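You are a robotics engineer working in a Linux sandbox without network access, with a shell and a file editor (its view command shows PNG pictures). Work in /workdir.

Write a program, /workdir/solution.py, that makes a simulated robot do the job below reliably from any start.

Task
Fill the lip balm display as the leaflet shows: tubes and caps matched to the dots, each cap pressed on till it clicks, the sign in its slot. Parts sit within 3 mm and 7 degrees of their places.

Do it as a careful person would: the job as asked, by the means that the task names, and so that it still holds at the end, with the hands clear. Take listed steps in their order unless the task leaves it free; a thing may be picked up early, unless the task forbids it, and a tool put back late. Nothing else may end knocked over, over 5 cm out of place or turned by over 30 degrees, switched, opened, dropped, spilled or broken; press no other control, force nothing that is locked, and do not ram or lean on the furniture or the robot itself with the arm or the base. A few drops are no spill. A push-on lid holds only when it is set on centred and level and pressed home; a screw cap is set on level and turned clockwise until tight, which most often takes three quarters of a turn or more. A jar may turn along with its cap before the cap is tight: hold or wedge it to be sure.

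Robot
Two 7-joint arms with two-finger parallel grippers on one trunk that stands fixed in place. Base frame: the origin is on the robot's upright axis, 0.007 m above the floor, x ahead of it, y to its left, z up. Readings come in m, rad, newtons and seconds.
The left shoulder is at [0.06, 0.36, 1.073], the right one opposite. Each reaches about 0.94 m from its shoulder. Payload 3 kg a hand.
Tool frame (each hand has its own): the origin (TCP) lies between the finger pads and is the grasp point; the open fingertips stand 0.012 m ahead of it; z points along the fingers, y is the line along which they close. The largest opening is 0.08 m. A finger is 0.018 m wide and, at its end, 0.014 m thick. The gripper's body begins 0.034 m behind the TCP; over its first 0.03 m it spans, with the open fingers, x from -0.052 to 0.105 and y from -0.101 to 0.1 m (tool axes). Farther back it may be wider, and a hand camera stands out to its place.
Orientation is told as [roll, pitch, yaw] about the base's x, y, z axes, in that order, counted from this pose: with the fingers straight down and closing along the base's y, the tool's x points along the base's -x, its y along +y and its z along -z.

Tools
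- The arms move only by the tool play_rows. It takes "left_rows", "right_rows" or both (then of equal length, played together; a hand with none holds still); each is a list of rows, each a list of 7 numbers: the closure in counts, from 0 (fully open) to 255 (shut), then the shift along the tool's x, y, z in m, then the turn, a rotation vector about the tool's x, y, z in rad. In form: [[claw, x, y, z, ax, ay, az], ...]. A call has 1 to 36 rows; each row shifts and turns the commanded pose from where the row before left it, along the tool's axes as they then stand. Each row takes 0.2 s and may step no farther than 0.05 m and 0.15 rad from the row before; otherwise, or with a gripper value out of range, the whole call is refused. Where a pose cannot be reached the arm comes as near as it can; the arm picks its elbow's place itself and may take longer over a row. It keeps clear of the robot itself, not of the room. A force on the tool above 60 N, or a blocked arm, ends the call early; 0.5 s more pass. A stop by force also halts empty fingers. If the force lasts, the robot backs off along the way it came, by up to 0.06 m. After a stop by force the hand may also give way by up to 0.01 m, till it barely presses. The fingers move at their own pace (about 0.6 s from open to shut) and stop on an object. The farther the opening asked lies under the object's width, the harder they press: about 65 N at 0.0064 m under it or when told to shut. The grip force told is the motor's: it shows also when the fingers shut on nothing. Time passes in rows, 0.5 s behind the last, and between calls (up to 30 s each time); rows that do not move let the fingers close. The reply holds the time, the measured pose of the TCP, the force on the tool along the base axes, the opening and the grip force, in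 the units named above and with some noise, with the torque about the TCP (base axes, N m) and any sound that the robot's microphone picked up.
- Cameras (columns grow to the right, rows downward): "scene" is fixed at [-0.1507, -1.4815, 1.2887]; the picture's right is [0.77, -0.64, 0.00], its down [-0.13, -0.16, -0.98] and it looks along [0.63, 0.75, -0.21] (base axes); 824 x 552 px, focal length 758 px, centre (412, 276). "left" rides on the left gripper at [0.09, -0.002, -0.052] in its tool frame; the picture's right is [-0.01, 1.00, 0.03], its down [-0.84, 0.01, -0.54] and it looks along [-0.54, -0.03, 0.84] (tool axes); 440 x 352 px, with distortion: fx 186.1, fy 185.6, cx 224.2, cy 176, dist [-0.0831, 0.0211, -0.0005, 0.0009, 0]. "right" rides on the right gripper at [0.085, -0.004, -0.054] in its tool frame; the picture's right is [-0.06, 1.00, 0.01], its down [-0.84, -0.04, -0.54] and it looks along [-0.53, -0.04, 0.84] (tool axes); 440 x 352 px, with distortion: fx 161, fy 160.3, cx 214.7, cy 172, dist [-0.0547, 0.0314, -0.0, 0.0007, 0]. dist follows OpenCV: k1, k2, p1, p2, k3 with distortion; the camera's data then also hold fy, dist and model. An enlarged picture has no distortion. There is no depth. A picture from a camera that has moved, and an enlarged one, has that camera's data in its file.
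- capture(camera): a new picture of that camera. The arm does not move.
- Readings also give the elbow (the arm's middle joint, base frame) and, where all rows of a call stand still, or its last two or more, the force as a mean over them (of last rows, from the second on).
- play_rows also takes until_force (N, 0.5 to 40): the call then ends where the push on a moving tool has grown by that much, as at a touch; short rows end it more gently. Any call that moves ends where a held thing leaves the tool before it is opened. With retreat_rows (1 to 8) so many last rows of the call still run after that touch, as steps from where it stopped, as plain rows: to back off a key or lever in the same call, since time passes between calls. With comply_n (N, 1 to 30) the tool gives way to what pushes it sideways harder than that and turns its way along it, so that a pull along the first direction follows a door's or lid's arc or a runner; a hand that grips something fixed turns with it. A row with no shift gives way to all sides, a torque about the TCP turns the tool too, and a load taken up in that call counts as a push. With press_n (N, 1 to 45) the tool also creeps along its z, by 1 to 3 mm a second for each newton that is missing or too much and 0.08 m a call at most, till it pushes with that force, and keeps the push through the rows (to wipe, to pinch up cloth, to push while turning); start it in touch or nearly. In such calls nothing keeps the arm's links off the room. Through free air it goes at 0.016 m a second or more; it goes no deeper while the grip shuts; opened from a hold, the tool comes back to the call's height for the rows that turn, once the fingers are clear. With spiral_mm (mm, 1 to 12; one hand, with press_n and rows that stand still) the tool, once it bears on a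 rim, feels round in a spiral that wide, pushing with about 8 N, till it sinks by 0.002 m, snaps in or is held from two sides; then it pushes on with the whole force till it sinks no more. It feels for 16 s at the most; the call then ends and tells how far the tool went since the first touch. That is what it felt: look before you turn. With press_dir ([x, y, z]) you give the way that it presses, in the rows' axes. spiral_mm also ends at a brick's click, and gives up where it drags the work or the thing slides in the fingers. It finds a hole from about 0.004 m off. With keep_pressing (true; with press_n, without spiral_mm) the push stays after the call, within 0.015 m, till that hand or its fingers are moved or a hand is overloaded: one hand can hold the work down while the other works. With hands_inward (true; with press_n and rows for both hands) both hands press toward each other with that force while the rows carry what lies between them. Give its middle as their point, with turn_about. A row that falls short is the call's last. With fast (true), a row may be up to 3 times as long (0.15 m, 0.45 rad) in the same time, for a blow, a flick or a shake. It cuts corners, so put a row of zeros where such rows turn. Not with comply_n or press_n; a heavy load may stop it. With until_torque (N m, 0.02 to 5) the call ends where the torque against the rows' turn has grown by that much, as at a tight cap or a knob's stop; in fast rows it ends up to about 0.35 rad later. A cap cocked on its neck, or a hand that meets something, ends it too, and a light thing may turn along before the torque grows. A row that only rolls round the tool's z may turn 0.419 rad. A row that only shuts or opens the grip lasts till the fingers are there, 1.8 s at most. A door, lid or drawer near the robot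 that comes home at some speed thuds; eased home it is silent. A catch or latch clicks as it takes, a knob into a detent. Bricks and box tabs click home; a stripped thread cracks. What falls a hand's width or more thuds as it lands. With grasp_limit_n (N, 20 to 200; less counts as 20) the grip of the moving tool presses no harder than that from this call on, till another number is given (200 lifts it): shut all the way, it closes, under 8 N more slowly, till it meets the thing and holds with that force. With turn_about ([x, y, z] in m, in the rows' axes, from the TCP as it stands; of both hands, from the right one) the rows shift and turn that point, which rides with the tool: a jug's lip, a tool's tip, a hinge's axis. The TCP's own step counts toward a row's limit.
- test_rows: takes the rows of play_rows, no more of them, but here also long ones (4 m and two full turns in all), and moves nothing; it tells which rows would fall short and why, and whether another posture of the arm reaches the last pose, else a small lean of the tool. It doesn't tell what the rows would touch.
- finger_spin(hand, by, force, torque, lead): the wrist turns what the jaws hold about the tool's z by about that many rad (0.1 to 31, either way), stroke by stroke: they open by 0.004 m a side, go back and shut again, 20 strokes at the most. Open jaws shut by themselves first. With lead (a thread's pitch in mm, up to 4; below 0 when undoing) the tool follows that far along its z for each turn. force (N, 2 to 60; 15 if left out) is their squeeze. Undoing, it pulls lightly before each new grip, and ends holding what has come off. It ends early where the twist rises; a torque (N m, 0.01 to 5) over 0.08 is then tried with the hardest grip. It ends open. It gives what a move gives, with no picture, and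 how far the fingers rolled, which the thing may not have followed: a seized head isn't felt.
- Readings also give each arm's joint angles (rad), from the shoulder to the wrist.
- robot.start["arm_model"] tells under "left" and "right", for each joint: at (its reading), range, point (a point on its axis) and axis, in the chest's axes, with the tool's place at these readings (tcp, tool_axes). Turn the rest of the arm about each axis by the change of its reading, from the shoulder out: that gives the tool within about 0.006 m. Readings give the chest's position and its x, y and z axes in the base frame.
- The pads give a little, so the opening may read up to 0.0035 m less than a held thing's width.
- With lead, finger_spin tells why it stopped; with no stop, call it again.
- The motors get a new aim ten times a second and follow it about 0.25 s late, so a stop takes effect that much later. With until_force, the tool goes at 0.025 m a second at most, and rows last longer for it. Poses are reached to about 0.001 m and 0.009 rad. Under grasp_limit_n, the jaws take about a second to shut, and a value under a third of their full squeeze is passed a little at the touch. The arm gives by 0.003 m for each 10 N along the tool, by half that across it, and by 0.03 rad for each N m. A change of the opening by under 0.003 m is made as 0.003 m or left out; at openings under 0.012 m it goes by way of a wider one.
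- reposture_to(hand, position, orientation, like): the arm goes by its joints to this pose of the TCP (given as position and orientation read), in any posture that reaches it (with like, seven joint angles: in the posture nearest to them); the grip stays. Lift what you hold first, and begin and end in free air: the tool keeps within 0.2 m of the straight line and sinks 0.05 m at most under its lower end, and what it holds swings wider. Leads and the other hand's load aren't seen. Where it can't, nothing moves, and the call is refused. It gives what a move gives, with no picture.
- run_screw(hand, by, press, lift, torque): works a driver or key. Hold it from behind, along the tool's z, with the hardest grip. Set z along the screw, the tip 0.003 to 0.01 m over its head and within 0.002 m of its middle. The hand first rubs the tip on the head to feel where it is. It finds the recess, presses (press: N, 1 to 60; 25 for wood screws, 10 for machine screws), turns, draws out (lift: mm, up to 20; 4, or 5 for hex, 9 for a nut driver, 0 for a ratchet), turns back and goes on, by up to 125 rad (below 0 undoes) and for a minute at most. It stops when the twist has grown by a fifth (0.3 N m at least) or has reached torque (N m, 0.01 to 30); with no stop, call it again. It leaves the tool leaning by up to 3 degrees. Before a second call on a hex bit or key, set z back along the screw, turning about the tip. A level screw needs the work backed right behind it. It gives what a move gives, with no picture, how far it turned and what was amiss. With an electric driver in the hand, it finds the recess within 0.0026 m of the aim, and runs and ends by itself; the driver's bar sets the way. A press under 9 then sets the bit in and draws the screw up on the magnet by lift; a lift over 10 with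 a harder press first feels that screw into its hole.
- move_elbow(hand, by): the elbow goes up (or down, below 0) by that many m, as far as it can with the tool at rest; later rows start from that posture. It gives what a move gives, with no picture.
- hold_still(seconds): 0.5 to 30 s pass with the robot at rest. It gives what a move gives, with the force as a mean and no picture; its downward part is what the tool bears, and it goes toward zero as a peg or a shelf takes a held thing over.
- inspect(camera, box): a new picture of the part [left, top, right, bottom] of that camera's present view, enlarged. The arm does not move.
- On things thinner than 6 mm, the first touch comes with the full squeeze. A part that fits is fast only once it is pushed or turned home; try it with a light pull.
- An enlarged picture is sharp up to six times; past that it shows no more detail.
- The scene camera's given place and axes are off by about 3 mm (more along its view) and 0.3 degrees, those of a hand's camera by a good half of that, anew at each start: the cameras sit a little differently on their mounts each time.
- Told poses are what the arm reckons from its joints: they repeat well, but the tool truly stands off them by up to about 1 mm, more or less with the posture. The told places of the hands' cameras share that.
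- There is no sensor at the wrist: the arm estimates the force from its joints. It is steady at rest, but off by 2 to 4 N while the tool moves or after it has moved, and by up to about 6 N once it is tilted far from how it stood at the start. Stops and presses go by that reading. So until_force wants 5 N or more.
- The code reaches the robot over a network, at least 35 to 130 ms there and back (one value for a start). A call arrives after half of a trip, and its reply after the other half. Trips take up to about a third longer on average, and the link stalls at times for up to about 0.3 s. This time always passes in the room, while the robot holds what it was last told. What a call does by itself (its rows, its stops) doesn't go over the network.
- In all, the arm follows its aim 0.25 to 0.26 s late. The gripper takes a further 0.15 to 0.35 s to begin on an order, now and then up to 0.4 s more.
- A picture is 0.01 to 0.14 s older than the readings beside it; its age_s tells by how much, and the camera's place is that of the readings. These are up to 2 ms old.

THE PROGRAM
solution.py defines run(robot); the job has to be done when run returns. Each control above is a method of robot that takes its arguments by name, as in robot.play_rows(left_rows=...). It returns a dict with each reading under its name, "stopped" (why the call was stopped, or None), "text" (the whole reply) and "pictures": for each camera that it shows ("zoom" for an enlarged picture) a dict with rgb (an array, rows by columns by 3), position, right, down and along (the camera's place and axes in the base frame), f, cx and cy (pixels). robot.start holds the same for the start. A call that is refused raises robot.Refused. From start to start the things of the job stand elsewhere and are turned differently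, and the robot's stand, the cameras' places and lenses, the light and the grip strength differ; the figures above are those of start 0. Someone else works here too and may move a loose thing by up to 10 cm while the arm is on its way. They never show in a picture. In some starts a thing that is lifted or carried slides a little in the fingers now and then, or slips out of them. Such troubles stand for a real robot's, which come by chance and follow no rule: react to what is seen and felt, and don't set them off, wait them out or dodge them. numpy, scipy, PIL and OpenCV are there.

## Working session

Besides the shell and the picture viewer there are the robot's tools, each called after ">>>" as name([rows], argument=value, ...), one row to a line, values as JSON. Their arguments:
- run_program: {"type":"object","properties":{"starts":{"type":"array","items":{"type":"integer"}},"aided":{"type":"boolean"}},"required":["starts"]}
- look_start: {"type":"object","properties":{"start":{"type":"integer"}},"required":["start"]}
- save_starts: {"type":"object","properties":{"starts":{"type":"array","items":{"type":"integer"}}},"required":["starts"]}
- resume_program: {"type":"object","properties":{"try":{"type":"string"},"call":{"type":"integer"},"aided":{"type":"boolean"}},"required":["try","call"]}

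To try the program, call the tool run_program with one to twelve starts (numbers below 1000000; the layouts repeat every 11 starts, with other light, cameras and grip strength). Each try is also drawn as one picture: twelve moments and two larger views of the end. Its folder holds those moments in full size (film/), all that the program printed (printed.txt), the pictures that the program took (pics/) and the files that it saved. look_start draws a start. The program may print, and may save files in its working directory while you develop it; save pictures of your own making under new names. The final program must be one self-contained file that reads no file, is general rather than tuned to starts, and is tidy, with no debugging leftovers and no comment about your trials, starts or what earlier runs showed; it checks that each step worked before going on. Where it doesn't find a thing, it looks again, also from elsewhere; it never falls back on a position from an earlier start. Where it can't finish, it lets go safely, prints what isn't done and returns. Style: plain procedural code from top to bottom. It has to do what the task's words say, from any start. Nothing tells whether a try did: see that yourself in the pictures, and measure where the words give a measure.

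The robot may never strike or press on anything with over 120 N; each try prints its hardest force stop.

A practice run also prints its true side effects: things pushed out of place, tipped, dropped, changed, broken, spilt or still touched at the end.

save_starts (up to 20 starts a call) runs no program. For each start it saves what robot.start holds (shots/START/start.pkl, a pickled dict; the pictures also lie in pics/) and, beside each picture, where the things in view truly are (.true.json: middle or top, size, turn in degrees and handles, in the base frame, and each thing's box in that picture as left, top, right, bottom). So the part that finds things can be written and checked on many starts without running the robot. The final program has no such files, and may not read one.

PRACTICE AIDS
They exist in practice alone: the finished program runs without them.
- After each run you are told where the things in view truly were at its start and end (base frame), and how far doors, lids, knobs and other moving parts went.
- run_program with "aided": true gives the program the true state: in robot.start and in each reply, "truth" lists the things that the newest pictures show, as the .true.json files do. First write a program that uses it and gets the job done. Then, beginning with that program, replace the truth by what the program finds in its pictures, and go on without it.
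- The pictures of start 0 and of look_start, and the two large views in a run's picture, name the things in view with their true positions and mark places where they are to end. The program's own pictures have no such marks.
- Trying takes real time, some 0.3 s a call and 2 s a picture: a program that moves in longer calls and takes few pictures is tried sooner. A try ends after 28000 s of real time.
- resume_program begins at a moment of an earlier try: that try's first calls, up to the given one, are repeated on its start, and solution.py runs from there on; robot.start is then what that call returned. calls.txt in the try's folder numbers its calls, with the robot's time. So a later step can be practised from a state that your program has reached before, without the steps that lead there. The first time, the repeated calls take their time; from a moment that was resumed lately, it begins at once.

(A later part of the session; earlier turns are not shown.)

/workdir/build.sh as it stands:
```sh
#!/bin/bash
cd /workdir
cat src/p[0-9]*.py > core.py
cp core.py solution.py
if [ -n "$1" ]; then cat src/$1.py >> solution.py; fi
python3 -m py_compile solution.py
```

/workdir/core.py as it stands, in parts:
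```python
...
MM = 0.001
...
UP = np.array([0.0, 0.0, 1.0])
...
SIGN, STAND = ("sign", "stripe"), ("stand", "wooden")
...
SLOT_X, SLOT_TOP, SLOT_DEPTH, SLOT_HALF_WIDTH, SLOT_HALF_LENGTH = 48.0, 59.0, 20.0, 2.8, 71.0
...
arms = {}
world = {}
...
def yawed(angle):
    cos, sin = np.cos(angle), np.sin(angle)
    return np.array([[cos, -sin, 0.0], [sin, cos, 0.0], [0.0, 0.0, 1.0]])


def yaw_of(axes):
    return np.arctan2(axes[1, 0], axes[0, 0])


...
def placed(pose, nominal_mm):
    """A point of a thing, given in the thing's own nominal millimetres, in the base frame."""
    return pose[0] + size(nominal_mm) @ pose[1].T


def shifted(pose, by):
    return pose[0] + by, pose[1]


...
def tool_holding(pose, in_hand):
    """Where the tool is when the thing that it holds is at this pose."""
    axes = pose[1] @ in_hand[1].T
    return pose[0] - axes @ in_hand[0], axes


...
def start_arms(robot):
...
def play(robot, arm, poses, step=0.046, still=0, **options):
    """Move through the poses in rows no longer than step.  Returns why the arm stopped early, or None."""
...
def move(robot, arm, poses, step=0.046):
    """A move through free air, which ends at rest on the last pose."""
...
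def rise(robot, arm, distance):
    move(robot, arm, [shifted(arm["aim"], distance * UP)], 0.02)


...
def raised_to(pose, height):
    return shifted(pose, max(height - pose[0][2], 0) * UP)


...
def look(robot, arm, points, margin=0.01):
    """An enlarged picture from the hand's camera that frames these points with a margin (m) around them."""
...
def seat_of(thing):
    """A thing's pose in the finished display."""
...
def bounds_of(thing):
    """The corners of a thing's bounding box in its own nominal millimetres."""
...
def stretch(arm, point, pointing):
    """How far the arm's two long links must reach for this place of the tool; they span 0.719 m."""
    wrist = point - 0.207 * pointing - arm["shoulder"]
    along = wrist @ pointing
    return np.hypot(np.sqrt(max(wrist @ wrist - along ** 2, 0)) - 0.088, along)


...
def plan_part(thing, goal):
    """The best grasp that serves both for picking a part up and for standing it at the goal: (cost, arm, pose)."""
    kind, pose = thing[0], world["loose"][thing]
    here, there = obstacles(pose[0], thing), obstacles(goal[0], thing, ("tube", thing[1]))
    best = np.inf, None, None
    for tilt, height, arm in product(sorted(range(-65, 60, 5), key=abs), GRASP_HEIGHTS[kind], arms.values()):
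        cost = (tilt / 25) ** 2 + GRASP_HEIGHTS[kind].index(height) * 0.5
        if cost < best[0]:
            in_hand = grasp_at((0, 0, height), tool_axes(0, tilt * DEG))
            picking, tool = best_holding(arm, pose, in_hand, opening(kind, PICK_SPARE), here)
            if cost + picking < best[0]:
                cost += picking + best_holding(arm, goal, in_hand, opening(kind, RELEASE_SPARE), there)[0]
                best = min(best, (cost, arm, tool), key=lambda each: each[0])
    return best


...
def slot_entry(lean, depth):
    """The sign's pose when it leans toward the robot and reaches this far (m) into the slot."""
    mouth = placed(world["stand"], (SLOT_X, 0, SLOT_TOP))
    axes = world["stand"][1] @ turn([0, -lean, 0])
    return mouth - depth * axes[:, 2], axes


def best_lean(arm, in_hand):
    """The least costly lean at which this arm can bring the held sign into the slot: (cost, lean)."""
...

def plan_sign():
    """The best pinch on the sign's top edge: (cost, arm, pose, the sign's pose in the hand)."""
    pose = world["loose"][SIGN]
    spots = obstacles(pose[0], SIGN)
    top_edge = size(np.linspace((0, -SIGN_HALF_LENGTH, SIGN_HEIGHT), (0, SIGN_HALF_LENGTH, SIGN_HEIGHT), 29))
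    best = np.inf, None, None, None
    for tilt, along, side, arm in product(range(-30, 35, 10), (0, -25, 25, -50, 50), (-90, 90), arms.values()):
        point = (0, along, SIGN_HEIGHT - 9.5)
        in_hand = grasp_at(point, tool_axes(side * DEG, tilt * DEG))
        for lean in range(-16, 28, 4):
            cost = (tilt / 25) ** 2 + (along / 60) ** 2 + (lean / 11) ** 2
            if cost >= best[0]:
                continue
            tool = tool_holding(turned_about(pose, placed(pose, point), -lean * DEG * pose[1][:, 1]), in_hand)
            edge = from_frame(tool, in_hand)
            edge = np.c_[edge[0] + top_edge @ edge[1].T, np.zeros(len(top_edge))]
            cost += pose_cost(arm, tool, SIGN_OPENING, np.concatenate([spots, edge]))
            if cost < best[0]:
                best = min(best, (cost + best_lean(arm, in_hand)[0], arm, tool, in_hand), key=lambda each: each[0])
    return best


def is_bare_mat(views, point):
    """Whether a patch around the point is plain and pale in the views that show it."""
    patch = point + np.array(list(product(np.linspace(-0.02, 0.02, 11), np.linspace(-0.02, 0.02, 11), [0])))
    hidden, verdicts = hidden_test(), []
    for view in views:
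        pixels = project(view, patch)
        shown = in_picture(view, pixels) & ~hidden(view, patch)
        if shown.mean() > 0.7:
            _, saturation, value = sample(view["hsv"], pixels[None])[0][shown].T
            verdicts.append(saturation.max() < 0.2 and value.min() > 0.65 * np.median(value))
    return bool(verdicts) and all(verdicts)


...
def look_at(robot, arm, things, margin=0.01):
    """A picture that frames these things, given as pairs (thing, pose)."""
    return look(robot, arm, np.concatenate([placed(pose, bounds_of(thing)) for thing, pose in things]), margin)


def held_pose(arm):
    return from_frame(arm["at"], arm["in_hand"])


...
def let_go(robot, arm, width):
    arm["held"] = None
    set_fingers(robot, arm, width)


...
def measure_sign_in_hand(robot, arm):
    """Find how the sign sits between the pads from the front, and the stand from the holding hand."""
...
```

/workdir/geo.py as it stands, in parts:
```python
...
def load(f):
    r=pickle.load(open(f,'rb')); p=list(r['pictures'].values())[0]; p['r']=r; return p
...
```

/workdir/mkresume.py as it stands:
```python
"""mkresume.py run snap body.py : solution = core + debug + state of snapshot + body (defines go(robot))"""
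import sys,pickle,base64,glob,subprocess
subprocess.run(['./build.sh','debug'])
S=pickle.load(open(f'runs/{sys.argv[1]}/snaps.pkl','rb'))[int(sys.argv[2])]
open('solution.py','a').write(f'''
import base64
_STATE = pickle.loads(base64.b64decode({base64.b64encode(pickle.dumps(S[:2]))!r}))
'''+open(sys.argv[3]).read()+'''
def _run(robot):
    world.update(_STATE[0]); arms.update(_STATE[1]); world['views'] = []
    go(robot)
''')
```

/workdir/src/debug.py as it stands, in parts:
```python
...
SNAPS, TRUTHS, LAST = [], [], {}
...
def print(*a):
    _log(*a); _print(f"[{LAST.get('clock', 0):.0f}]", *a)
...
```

View /workdir/v/a.png

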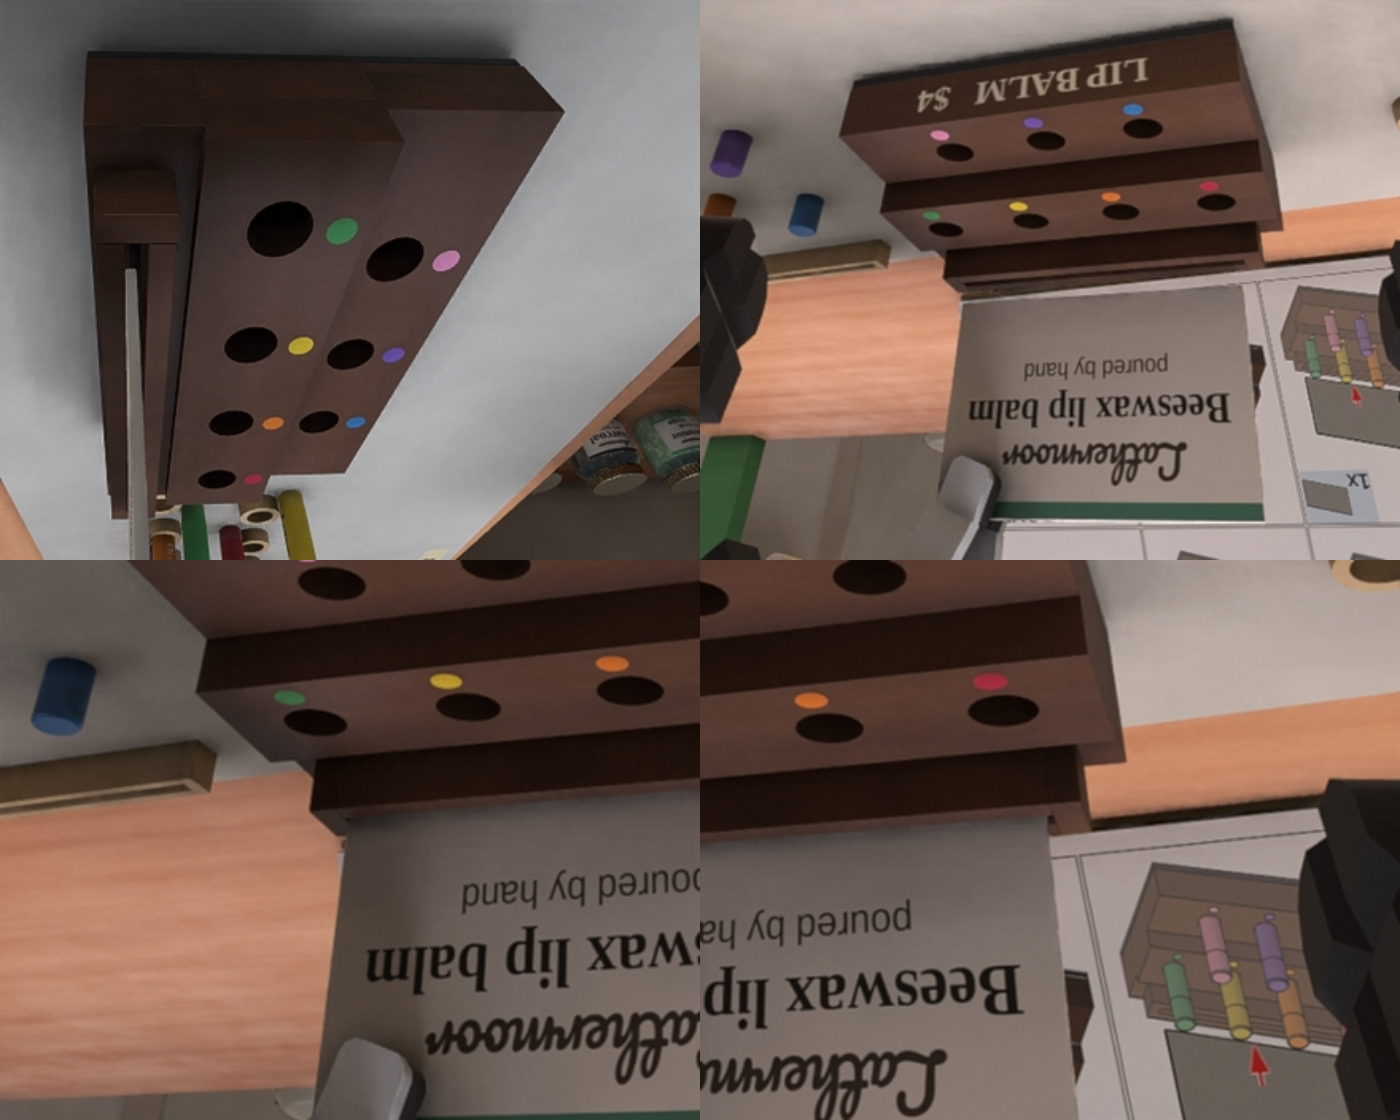

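```bash
cd /workdir && cat > b1.py <<'E'
def sign_truth(robot, arm, what):
    look_at(robot, arm, [(SIGN, seat_of(SIGN)), (STAND, world['stand'])])
    T = LAST['truth']; T = T['things'] if isinstance(T, dict) else T
    t = [t for t in T if 'header' in t['name']][0]
    print(what, (np.array(t['centre']) - world['stand'][0]) @ world['stand'][1] * 1e3, t['tilt'], t['foot_top_z'])
def go(robot):
    arm = arms['right']; w = arms['left']
    X, Y = world['stand'][1][:, 0], world['stand'][1][:, 1]
    for s in (-62, -66):
        look(robot, arm, placed(world['stand'], (SLOT_X, s, SLOT_TOP)), 0.012)
    measure_sign_in_hand(robot, arm)
    entry = shifted(slot_entry(0, 0), -0.8 * MM * X)
    move(robot, arm, [tool_holding(shifted(entry, 0.006 * entry[1][:, 2]), arm["in_hand"])])
    play(robot, arm, [shifted(arm["aim"], entry[0] + 0.003 * entry[1][:, 2] - held_pose(arm)[0])], still=2)
    r = play(robot, arm, [shifted(arm["aim"], -0.026 * UP)], 0.004, until_force=6)
    print(r, (held_pose(arm)[0] - slot_entry(0, 0)[0]) @ world['stand'][1] * 1e3, arm['force'])
    let_go(robot, arm, 0.012)
    sign_truth(robot, w, 'released')
    base = arm['aim']
    for d in (-8, -11, -14, -17, 0, 8, 11, 14, 17, 0, -17, 0):
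        play(robot, arm, [shifted(base, d * MM * X)], 0.002, still=3)
        sign_truth(robot, w, f'pushed {d} F={arm["force"]} stand={[t["centre"] for t in (LAST["truth"]["things"] if isinstance(LAST["truth"], dict) else LAST["truth"]) if "display stand" in t["name"]]}')
    rise(robot, arm, 0.03)
E
python3 mkresume.py 011_start1 20 b1.py
```

```text
(no output)
```

>>> resume_program(try="011_start1", call=41, aided=true)

```text
start 1: the program ran to its end; ended at 90 s after 34 calls; force stops 0; side effects: none; picture: runs/013_start1/film.png
truly, at the start (base frame, m): lip balm display stand middle [0.787, -0.039, 0.786], turned -98.0 degrees; open lip balm tube middle [0.794, 0.172, 0.789], turned 98.0 degrees; open lip balm tube middle [0.839, 0.158, 0.789], turned -33.0 degrees; open lip balm tube middle [0.757, 0.129, 0.789], turned 79.0 degrees; open lip balm tube middle [0.818, 0.133, 0.789], turned 124.0 degrees; open lip balm tube middle [0.829, 0.277, 0.789], turned -45.0 degrees; open lip balm tube middle [0.846, 0.187, 0.789], turned 54.0 degrees; open lip balm tube middle [0.782, 0.236, 0.789], turned -155.0 degrees; header sign middle [0.872, -0.28, 0.8], turned 86.0 degrees; lip balm cap middle [0.733, -0.292, 0.768], turned -12.0 degrees; lip balm cap middle [0.793, -0.263, 0.768], turned 147.0 degrees; lip balm cap middle [0.815, -0.284, 0.768], turned -39.0 degrees; lip balm cap middle [0.801, -0.331, 0.768], turned -44.0 degrees; lip balm cap middle [0.812, -0.215, 0.768], turned 47.0 degrees; lip balm cap middle [0.741, -0.205, 0.768], turned -52.0 degrees; lip balm cap middle [0.751, -0.338, 0.768], turned 105.0 degrees
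truly, at the end (base frame, m): lip balm display stand middle [0.783, -0.042, 0.786], turned -101.0 degrees; open lip balm tube middle [0.794, 0.172, 0.789], turned 98.0 degrees; open lip balm tube middle [0.839, 0.158, 0.789], turned -33.0 degrees; open lip balm tube middle [0.757, 0.129, 0.789], turned 79.0 degrees; open lip balm tube middle [0.818, 0.133, 0.789], turned 124.0 degrees; open lip balm tube middle [0.829, 0.277, 0.789], turned -45.0 degrees; open lip balm tube middle [0.846, 0.187, 0.789], turned 54.0 degrees; open lip balm tube middle [0.782, 0.236, 0.789], turned -155.0 degrees; header sign middle [0.828, -0.051, 0.839], turned 79.0 degrees; lip balm cap middle [0.733, -0.292, 0.768], turned -12.0 degrees; lip balm cap middle [0.793, -0.263, 0.768], turned 147.0 degrees; lip balm cap middle [0.816, -0.284, 0.768], turned -39.0 degrees; lip balm cap middle [0.801, -0.331, 0.768], turned -44.0 degrees; lip balm cap middle [0.812, -0.215, 0.768], turned 47.0 degrees; lip balm cap middle [0.742, -0.205, 0.768], turned -52.0 degrees; lip balm cap middle [0.751, -0.338, 0.768], turned 105.0 degrees
[59] stopped in row 7 (right hand): the force on the tool changed by as much as was asked; the commanded pose now lies on the row's line, as far along as the tool got [ -0.75   0.08 -17.35] [-0.7 -0.2  1.4]
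[60] released [44.05  0.57 80.72] 0 [0.797, 0.88]
[62] pushed -8 F=[-0.3  0.1 -0.2] stand=[[0.787, -0.039, 0.786]] [41.08  0.14 80.72] 4 [0.797, 0.88]
[64] pushed -11 F=[ 3.5  0.8 -0.9] stand=[[0.787, -0.039, 0.786]] [41.08  0.14 80.72] 4 [0.797, 0.88]
[66] pushed -14 F=[ 3.8 -2.2 -0.5] stand=[[0.785, -0.04, 0.786]] [39.38 -2.12 80.72] 4 [0.797, 0.88]
[68] pushed -17 F=[ 5.7 -3.   0.5] stand=[[0.783, -0.04, 0.786]] [37.54 -3.39 80.72] 4 [0.797, 0.88]
[71] pushed 0 F=[-0.8  0.9  0.7] stand=[[0.783, -0.04, 0.786]] [39.52 -3.11 80.72] 2 [0.797, 0.88]
[73] pushed 8 F=[-5.9  3.1  0.9] stand=[[0.784, -0.041, 0.787]] [43.62 -3.53 80.72] 4 [0.797, 0.88]
[75] pushed 11 F=[-5.4  4.6  0.2] stand=[[0.786, -0.041, 0.789]] [47.72 -3.96 80.72] 7 [0.797, 0.88]
[77] pushed 14 F=[-5.2  4.2 -0.4] stand=[[0.787, -0.042, 0.79]] [50.69 -3.54 80.72] 9 [0.797, 0.88]
[79] pushed 17 F=[-4.8  2.9 -0.2] stand=[[0.788, -0.042, 0.792]] [53.94 -5.1  82.72] 11 [0.798, 0.885]
[82] pushed 0 F=[1.1 0.7 0.5] stand=[[0.784, -0.041, 0.786]] [43.62 -3.53 80.72] 4 [0.797, 0.88]
[85] pushed -17 F=[ 4.3 -0.6 -0.7] stand=[[0.783, -0.042, 0.786]] [37.82 -5.37 80.72] 4 [0.797, 0.88]
[88] pushed 0 F=[-1.5  0.6  0.2] stand=[[0.783, -0.042, 0.786]] [40.79 -4.95 80.72] 0 [0.797, 0.88]
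```

```bash
cd /workdir; python3 - <<'E'
import cv2,glob,numpy as np
F=sorted(glob.glob('runs/013_start1/pics/*_zoom.png'),key=lambda f:int(f.split('/')[-1].split('_')[0]))
F2=sorted(glob.glob('runs/012_start1/pics/*_zoom.png'),key=lambda f:int(f.split('/')[-1].split('_')[0]))
I=[cv2.imread(f) for f in (F[1],F2[5])]
I=[cv2.resize(np.uint8(np.clip((i/255.)**0.55*330,0,255)),(770,616),interpolation=cv2.INTER_CUBIC) for i in I]
cv2.imwrite('v/a.png',np.hstack(I))
E
```

```text
(no output)
```

View /workdir/v/a.png

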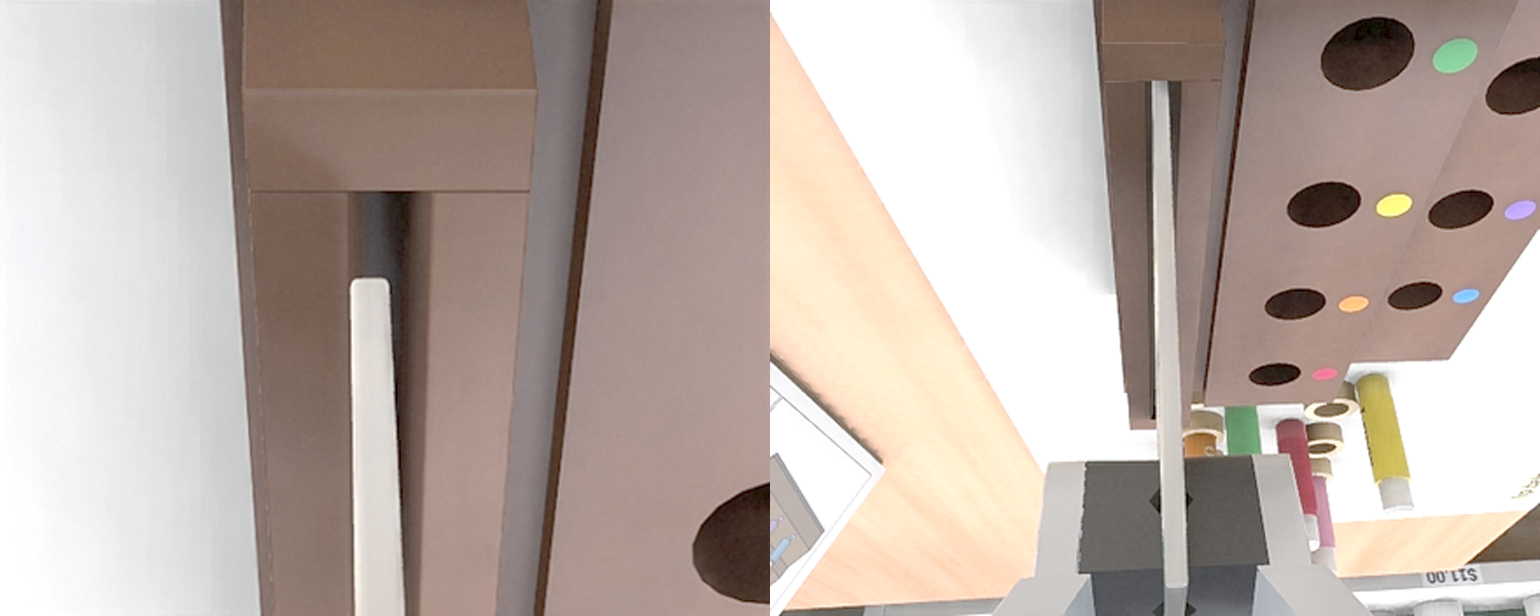

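```bash
cd /workdir && ./build.sh && ls shots/0 shots/0/pics && cat > t_signplan.py <<'E'
import pickle,glob,json,sys,numpy as np,core as C
np.set_printoptions(precision=3,suppress=True,linewidth=200)
class R: pass
def setup(s):
    r=R(); r.start=pickle.load(open(f'shots/{s}/start.pkl','rb'))
    C.world.clear(); C.world.update(mat=0.75, scale=1.0, stand=None, far=0.0, clicks=0,loose={}, done=set(), clicked=set(), relayed=[], missed=[])
    C.start_arms(r)
    T={}
    for f in glob.glob(f'shots/{s}/pics/*.true.json'):
        j=json.load(open(f)); j=j['things'] if isinstance(j,dict) else j
        for t in j: T[t['name'],tuple(t['centre'])]=t
    T=list(T.values())
    st=[t for t in T if 'display stand' in t['name']][0]; sg=[t for t in T if 'header' in t['name']][0]
    C.world['scale']=st['size'][0]/0.18; m=C.world['mat']=st['foot_top_z'][0]
    C.world['stand']=np.r_[st['centre'][:2],m],C.yawed(np.radians((st['yaw']+180)%180-90))
    C.world['loose'][C.SIGN]=np.r_[sg['centre'][:2],sg['foot_top_z'][0]],C.yawed(np.radians((sg['yaw']+180)%180-90))
    C.world['done']={(k,c) for k in ('tube','cap') for c in C.HOLES}
    C.world['far']=max(C.placed(C.world['stand'],C.bounds_of(C.STAND))[:,0].max(),C.placed(C.world['loose'][C.SIGN],C.bounds_of(C.SIGN))[:,0].max())
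    return T
if __name__=='__main__':
  for s in range(20):
    try: setup(s)
    except Exception as e: print(s,repr(e)); continue
    c,a,tool,ih=C.plan_sign()
    if a is None: print(s,'none'); continue
    cl,lean=C.best_lean(a,ih)
    t=C.tool_holding(C.slot_entry(lean,0.017),ih)
    print(s,s%11,'stand',C.world['stand'][0],round(np.degrees(C.yaw_of(C.world['stand'][1]))),'sign',C.world['loose'][C.SIGN][0][:2],a['name'],f'cost {c:.1f} slot {cl:.1f} lean {np.degrees(lean):.0f} stretch pick {C.stretch(a,tool[0],tool[1][:,2]):.3f} slot {C.stretch(a,t[0],t[1][:,2]):.3f} above {C.stretch(a,C.raised_to(t,C.world["mat"]+.245)[0],t[1][:,2]):.3f}',ih[0]*1e3, round(np.degrees(np.arctan2(ih[1][0,2],-ih[1][2,2]))))
E
python3 t_signplan.py
```

```text
shots/0:
pics
start.pkl

shots/0/pics:
000_left.json
000_left.png
000_left.true.json
000_right.json
000_right.png
000_right.true.json
000_scene.json
000_scene.png
000_scene.true.json
0 0 stand [ 0.767 -0.03   0.742] -22 sign [ 0.831 -0.288] right cost 0.6 slot 0.0 lean 0 stretch pick 0.666 slot 0.684 above 0.692 [-10.684   0.     82.781] -10
1 1 stand [ 0.787 -0.039  0.758] -8 sign [ 0.872 -0.28 ] right cost 4.2 slot 0.3 lean 0 stretch pick 0.669 slot 0.693 above 0.702 [-19.017   0.     89.219] -20
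2 2 stand [ 0.781 -0.065  0.749] 4 sign [ 0.871 -0.317] right cost 4.5 slot 2.2 lean 3 stretch pick 0.678 slot 0.702 above 0.711 [-35.411   0.     88.912] -10
3 3 stand [0.766 0.146 0.741] -14 sign [ 0.866 -0.101] right cost 11.6 slot 2.4 lean 3 stretch pick 0.704 slot 0.705 above 0.704 [-3.736  0.    89.151] -30
4 4 stand [ 0.789 -0.059  0.741] 2 sign [ 0.851 -0.303] right cost 5.5 slot 2.0 lean 3 stretch pick 0.648 slot 0.700 above 0.705 [-18.57    0.     87.199] -20
5 5 stand [0.806 0.038 0.751] -18 sign [ 0.865 -0.219] right cost 4.1 slot 0.5 lean 0 stretch pick 0.685 slot 0.697 above 0.700 [-3.804  0.    90.701] -30
6 6 stand [0.785 0.104 0.739] -13 sign [ 0.887 -0.112] right cost 10.1 slot 2.4 lean 3 stretch pick 0.696 slot 0.706 above 0.706 [-3.916  0.    93.284] -30
7 7 stand [ 0.779 -0.002  0.742] 13 sign [ 0.881 -0.231] right cost 13.9 slot 10.6 lean 12 stretch pick 0.685 slot 0.699 above 0.705 [-48.889   0.     80.156] 0
8 none
9 9 stand [ 0.779 -0.052  0.754] -17 sign [ 0.838 -0.284] right cost 0.9 slot 0.0 lean 0 stretch pick 0.663 slot 0.676 above 0.684 [ 3.226  0.    82.515] -20
10 10 stand [0.777 0.019 0.748] -3 sign [ 0.897 -0.224] right cost 8.0 slot 1.9 lean 3 stretch pick 0.685 slot 0.701 above 0.708 [-20.024   0.     93.762] -20
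11 0 stand [ 0.767 -0.03   0.742] -22 sign [ 0.831 -0.288] right cost 0.6 slot 0.0 lean 0 stretch pick 0.666 slot 0.684 above 0.692 [-10.684   0.     82.781] -10
12 1 stand [ 0.787 -0.038  0.758] -8 sign [ 0.872 -0.28 ] right cost 4.2 slot 0.4 lean 0 stretch pick 0.669 slot 0.694 above 0.703 [-19.017   0.     89.219] -20
13 2 stand [ 0.781 -0.065  0.749] 4 sign [ 0.871 -0.317] right cost 4.5 slot 2.2 lean 3 stretch pick 0.678 slot 0.702 above 0.711 [-35.411   0.     88.912] -10
14 3 stand [0.766 0.146 0.741] -14 sign [ 0.866 -0.101] right cost 11.6 slot 2.4 lean 3 stretch pick 0.704 slot 0.705 above 0.704 [-3.736  0.    89.151] -30
15 4 stand [ 0.789 -0.06   0.741] 2 sign [ 0.851 -0.303] right cost 5.4 slot 2.0 lean 3 stretch pick 0.649 slot 0.699 above 0.705 [-18.57    0.     87.199] -20
16 5 stand [0.806 0.038 0.751] -18 sign [ 0.865 -0.219] right cost 4.1 slot 0.5 lean 0 stretch pick 0.685 slot 0.697 above 0.700 [-3.804  0.    90.701] -30
17 6 stand [0.785 0.104 0.739] -13 sign [ 0.887 -0.112] right cost 10.1 slot 2.3 lean 3 stretch pick 0.696 slot 0.705 above 0.705 [-3.916  0.    93.284] -30
18 7 stand [ 0.779 -0.002  0.742] 13 sign [ 0.881 -0.231] right cost 13.9 slot 10.5 lean 12 stretch pick 0.685 slot 0.698 above 0.705 [-48.889   0.     80.156] 0
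19 none
```

```bash
cd /workdir && cat > t_tmp.py <<'E'
from t_signplan import *
for s in range(11):
    setup(s); w=C.world
    out=[]
    for nm,p in (('pick',w['loose'][C.SIGN]),('slot',C.seat_of(C.SIGN))):
        out.append(f"{nm} {p[0]} yaw {np.degrees(C.yaw_of(p[1])):.0f} "+' '.join(f"{a['name']} {(p[0]-a['shoulder'])@p[1][:,0]-0.088:.3f}" for a in C.arms.values()))
    print(s,' | '.join(out), f"far {w['far']:.3f}")
E
python3 t_tmp.py
```

```text
0 pick [ 0.831 -0.288  0.742] yaw -5 left 0.737 right 0.674 | slot [ 0.81  -0.047  0.78 ] yaw -22 left 0.760 right 0.491 far 0.854
1 pick [ 0.872 -0.28   0.758] yaw -4 left 0.766 right 0.716 | slot [ 0.832 -0.045  0.795] yaw -8 left 0.733 right 0.632 far 0.878
2 pick [ 0.871 -0.317  0.749] yaw -5 left 0.779 right 0.716 | slot [ 0.829 -0.062  0.788] yaw 4 left 0.649 right 0.699 far 0.878
3 pick [ 0.866 -0.101  0.741] yaw 15 left 0.571 right 0.758 | slot [0.809 0.135 0.777] yaw -14 left 0.693 right 0.519 far 0.884
4 pick [ 0.851 -0.303  0.741] yaw -6 left 0.768 right 0.693 | slot [ 0.833 -0.057  0.777] yaw 2 left 0.670 right 0.695 far 0.859
5 pick [ 0.865 -0.219  0.751] yaw 0 left 0.717 right 0.717 | slot [0.849 0.024 0.788] yaw -18 left 0.766 right 0.543 far 0.886
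6 pick [ 0.887 -0.112  0.739] yaw 3 left 0.713 right 0.751 | slot [0.83  0.094 0.777] yaw -13 left 0.723 right 0.561 far 0.892
7 pick [ 0.881 -0.231  0.742] yaw -2 left 0.753 right 0.728 | slot [0.825 0.009 0.78 ] yaw 13 left 0.578 right 0.740 far 0.884
8 pick [ 0.904 -0.167  0.739] yaw 3 left 0.727 right 0.765 | slot [0.847 0.092 0.775] yaw 21 left 0.551 right 0.809 far 0.908
9 pick [ 0.838 -0.284  0.754] yaw -10 left 0.790 right 0.665 | slot [ 0.823 -0.065  0.791] yaw -17 left 0.766 right 0.556 far 0.859
10 pick [ 0.897 -0.224  0.748] yaw 1 left 0.739 right 0.751 | slot [0.825 0.017 0.787] yaw -3 left 0.694 right 0.656 far 0.899
```

```bash
cd /workdir && cat > t_tmp.py <<'E'
from t_signplan import *
import time
src=open('core.py').read()
a=src.index('def plan_sign'); b=src.index('def is_bare_mat')
f=src[a:b].replace('range(-30, 35, 10)','sorted(range(-60, 65, 10), key=abs)').replace('(tilt / 25)','(tilt / 35)')
exec(f,C.__dict__)
def show(s):
    t0=time.time()
    c,a,tool,ih=C.plan_sign()
    if a is None: print(s,'none'); return
    cl,lean=C.best_lean(a,ih)
    p=C.world['loose'][C.SIGN]
    print(s,C.world['stand'][0][:2],round(np.degrees(C.yaw_of(C.world['stand'][1]))),p[0][:2],round(np.degrees(C.yaw_of(p[1]))),a['name'],f'cost {c:.1f} slot {cl:.1f} lean {np.degrees(lean):.0f} picklean {np.degrees(np.arcsin(abs(tool[1][2,1]))):.0f} tilt', round(np.degrees(np.arctan2(ih[1][0,2],-ih[1][2,2]))), f'{time.time()-t0:.1f}s')
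for s in range(11):
    setup(s); show(s)
rng=np.random.default_rng(0)
for i in range(14):
    setup(i%11); w=C.world
    st=np.array([rng.uniform(.765,.81),rng.uniform(-.07,.15),w['mat']])
    w['stand']=st,C.yawed(np.radians(rng.uniform(-23,23)))
    w['loose'][C.SIGN]=st+(rng.uniform(.06,.115),rng.uniform(-.27,-.21),0.002),C.yawed(np.radians(rng.uniform(-15,15)))
    w['far']=max(C.placed(w['stand'],C.bounds_of(C.STAND))[:,0].max(),C.placed(w['loose'][C.SIGN],C.bounds_of(C.SIGN))[:,0].max())
    show('r')
E
python3 t_tmp.py
```

```text
0 [ 0.767 -0.03 ] -22 [ 0.831 -0.288] -5 right cost 0.5 slot 0.0 lean 0 picklean 4 tilt -10 0.1s
1 [ 0.787 -0.039] -8 [ 0.872 -0.28 ] -4 right cost 3.9 slot 0.3 lean 0 picklean 16 tilt -20 0.2s
2 [ 0.781 -0.065] 4 [ 0.871 -0.317] -5 right cost 4.4 slot 2.2 lean 3 picklean 12 tilt -10 0.3s
3 [0.766 0.146] -14 [ 0.866 -0.101] 15 left cost 10.3 slot 1.5 lean 3 picklean 24 tilt -40 0.2s
4 [ 0.789 -0.059] 2 [ 0.851 -0.303] -6 right cost 5.1 slot 1.5 lean 3 picklean 16 tilt -30 0.3s
5 [0.806 0.038] -18 [ 0.865 -0.219] 0 right cost 3.4 slot 0.5 lean 0 picklean 12 tilt -30 0.3s
6 [0.785 0.104] -13 [ 0.887 -0.112] 3 right cost 9.4 slot 2.4 lean 3 picklean 24 tilt -30 0.2s
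7 [ 0.779 -0.002] 13 [ 0.881 -0.231] -2 right cost 13.9 slot 10.6 lean 12 picklean 16 tilt 0 0.3s
8 none
9 [ 0.779 -0.052] -17 [ 0.838 -0.284] -10 right cost 0.6 slot 0.0 lean 0 picklean 4 tilt -20 0.1s
10 [0.777 0.019] -3 [ 0.897 -0.224] 1 right cost 7.4 slot 1.0 lean 0 picklean 24 tilt -30 0.2s
r [ 0.794 -0.011] -21 [ 0.855 -0.232] 12 right cost 2.5 slot 0.4 lean 0 picklean 12 tilt -20 0.3s
r [0.792 0.09 ] 2 [ 0.904 -0.131] -15 right cost 14.6 slot 11.3 lean 12 picklean 8 tilt -40 0.2s
r [ 0.804 -0.063] 11 [ 0.873 -0.281] 1 right cost 13.4 slot 10.9 lean 12 picklean 16 tilt 0 0.4s
r [0.778 0.023] -22 [ 0.845 -0.207] 4 right cost 3.0 slot 0.2 lean 0 picklean 16 tilt -20 0.3s
r [0.793 0.014] 23 [ 0.907 -0.214] 5 right cost 18.2 slot 13.0 lean 16 picklean 20 tilt -10 0.2s
r [0.796 0.016] -17 [ 0.896 -0.223] -6 right cost 3.7 slot 0.0 lean 0 picklean 16 tilt -30 0.2s
r none
r [0.792 0.004] -5 [ 0.901 -0.252] 4 right cost 8.5 slot 2.5 lean 3 picklean 24 tilt -20 0.3s
r [0.769 0.113] 13 [ 0.842 -0.104] -13 right cost 15.4 slot 13.8 lean 16 picklean 4 tilt -30 0.3s
r [ 0.78  -0.037] -2 [ 0.884 -0.293] -13 right cost 2.1 slot 0.6 lean 0 picklean 8 tilt -30 0.2s
r [ 0.783 -0.026] -19 [ 0.875 -0.278] 5 right cost 4.0 slot 0.0 lean 0 picklean 20 tilt -20 0.2s
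r [0.774 0.137] -6 [ 0.84  -0.095] 13 left cost 6.2 slot 0.2 lean 0 picklean 20 tilt -30 0.4s
r [0.785 0.14 ] 0 [ 0.868 -0.093] 15 left cost 13.8 slot 0.0 lean 0 picklean 24 tilt -30 0.2s
r [0.808 0.031] 12 [ 0.895 -0.207] 9 right cost 18.5 slot 14.5 lean 20 picklean 20 tilt -10 0.2s
```

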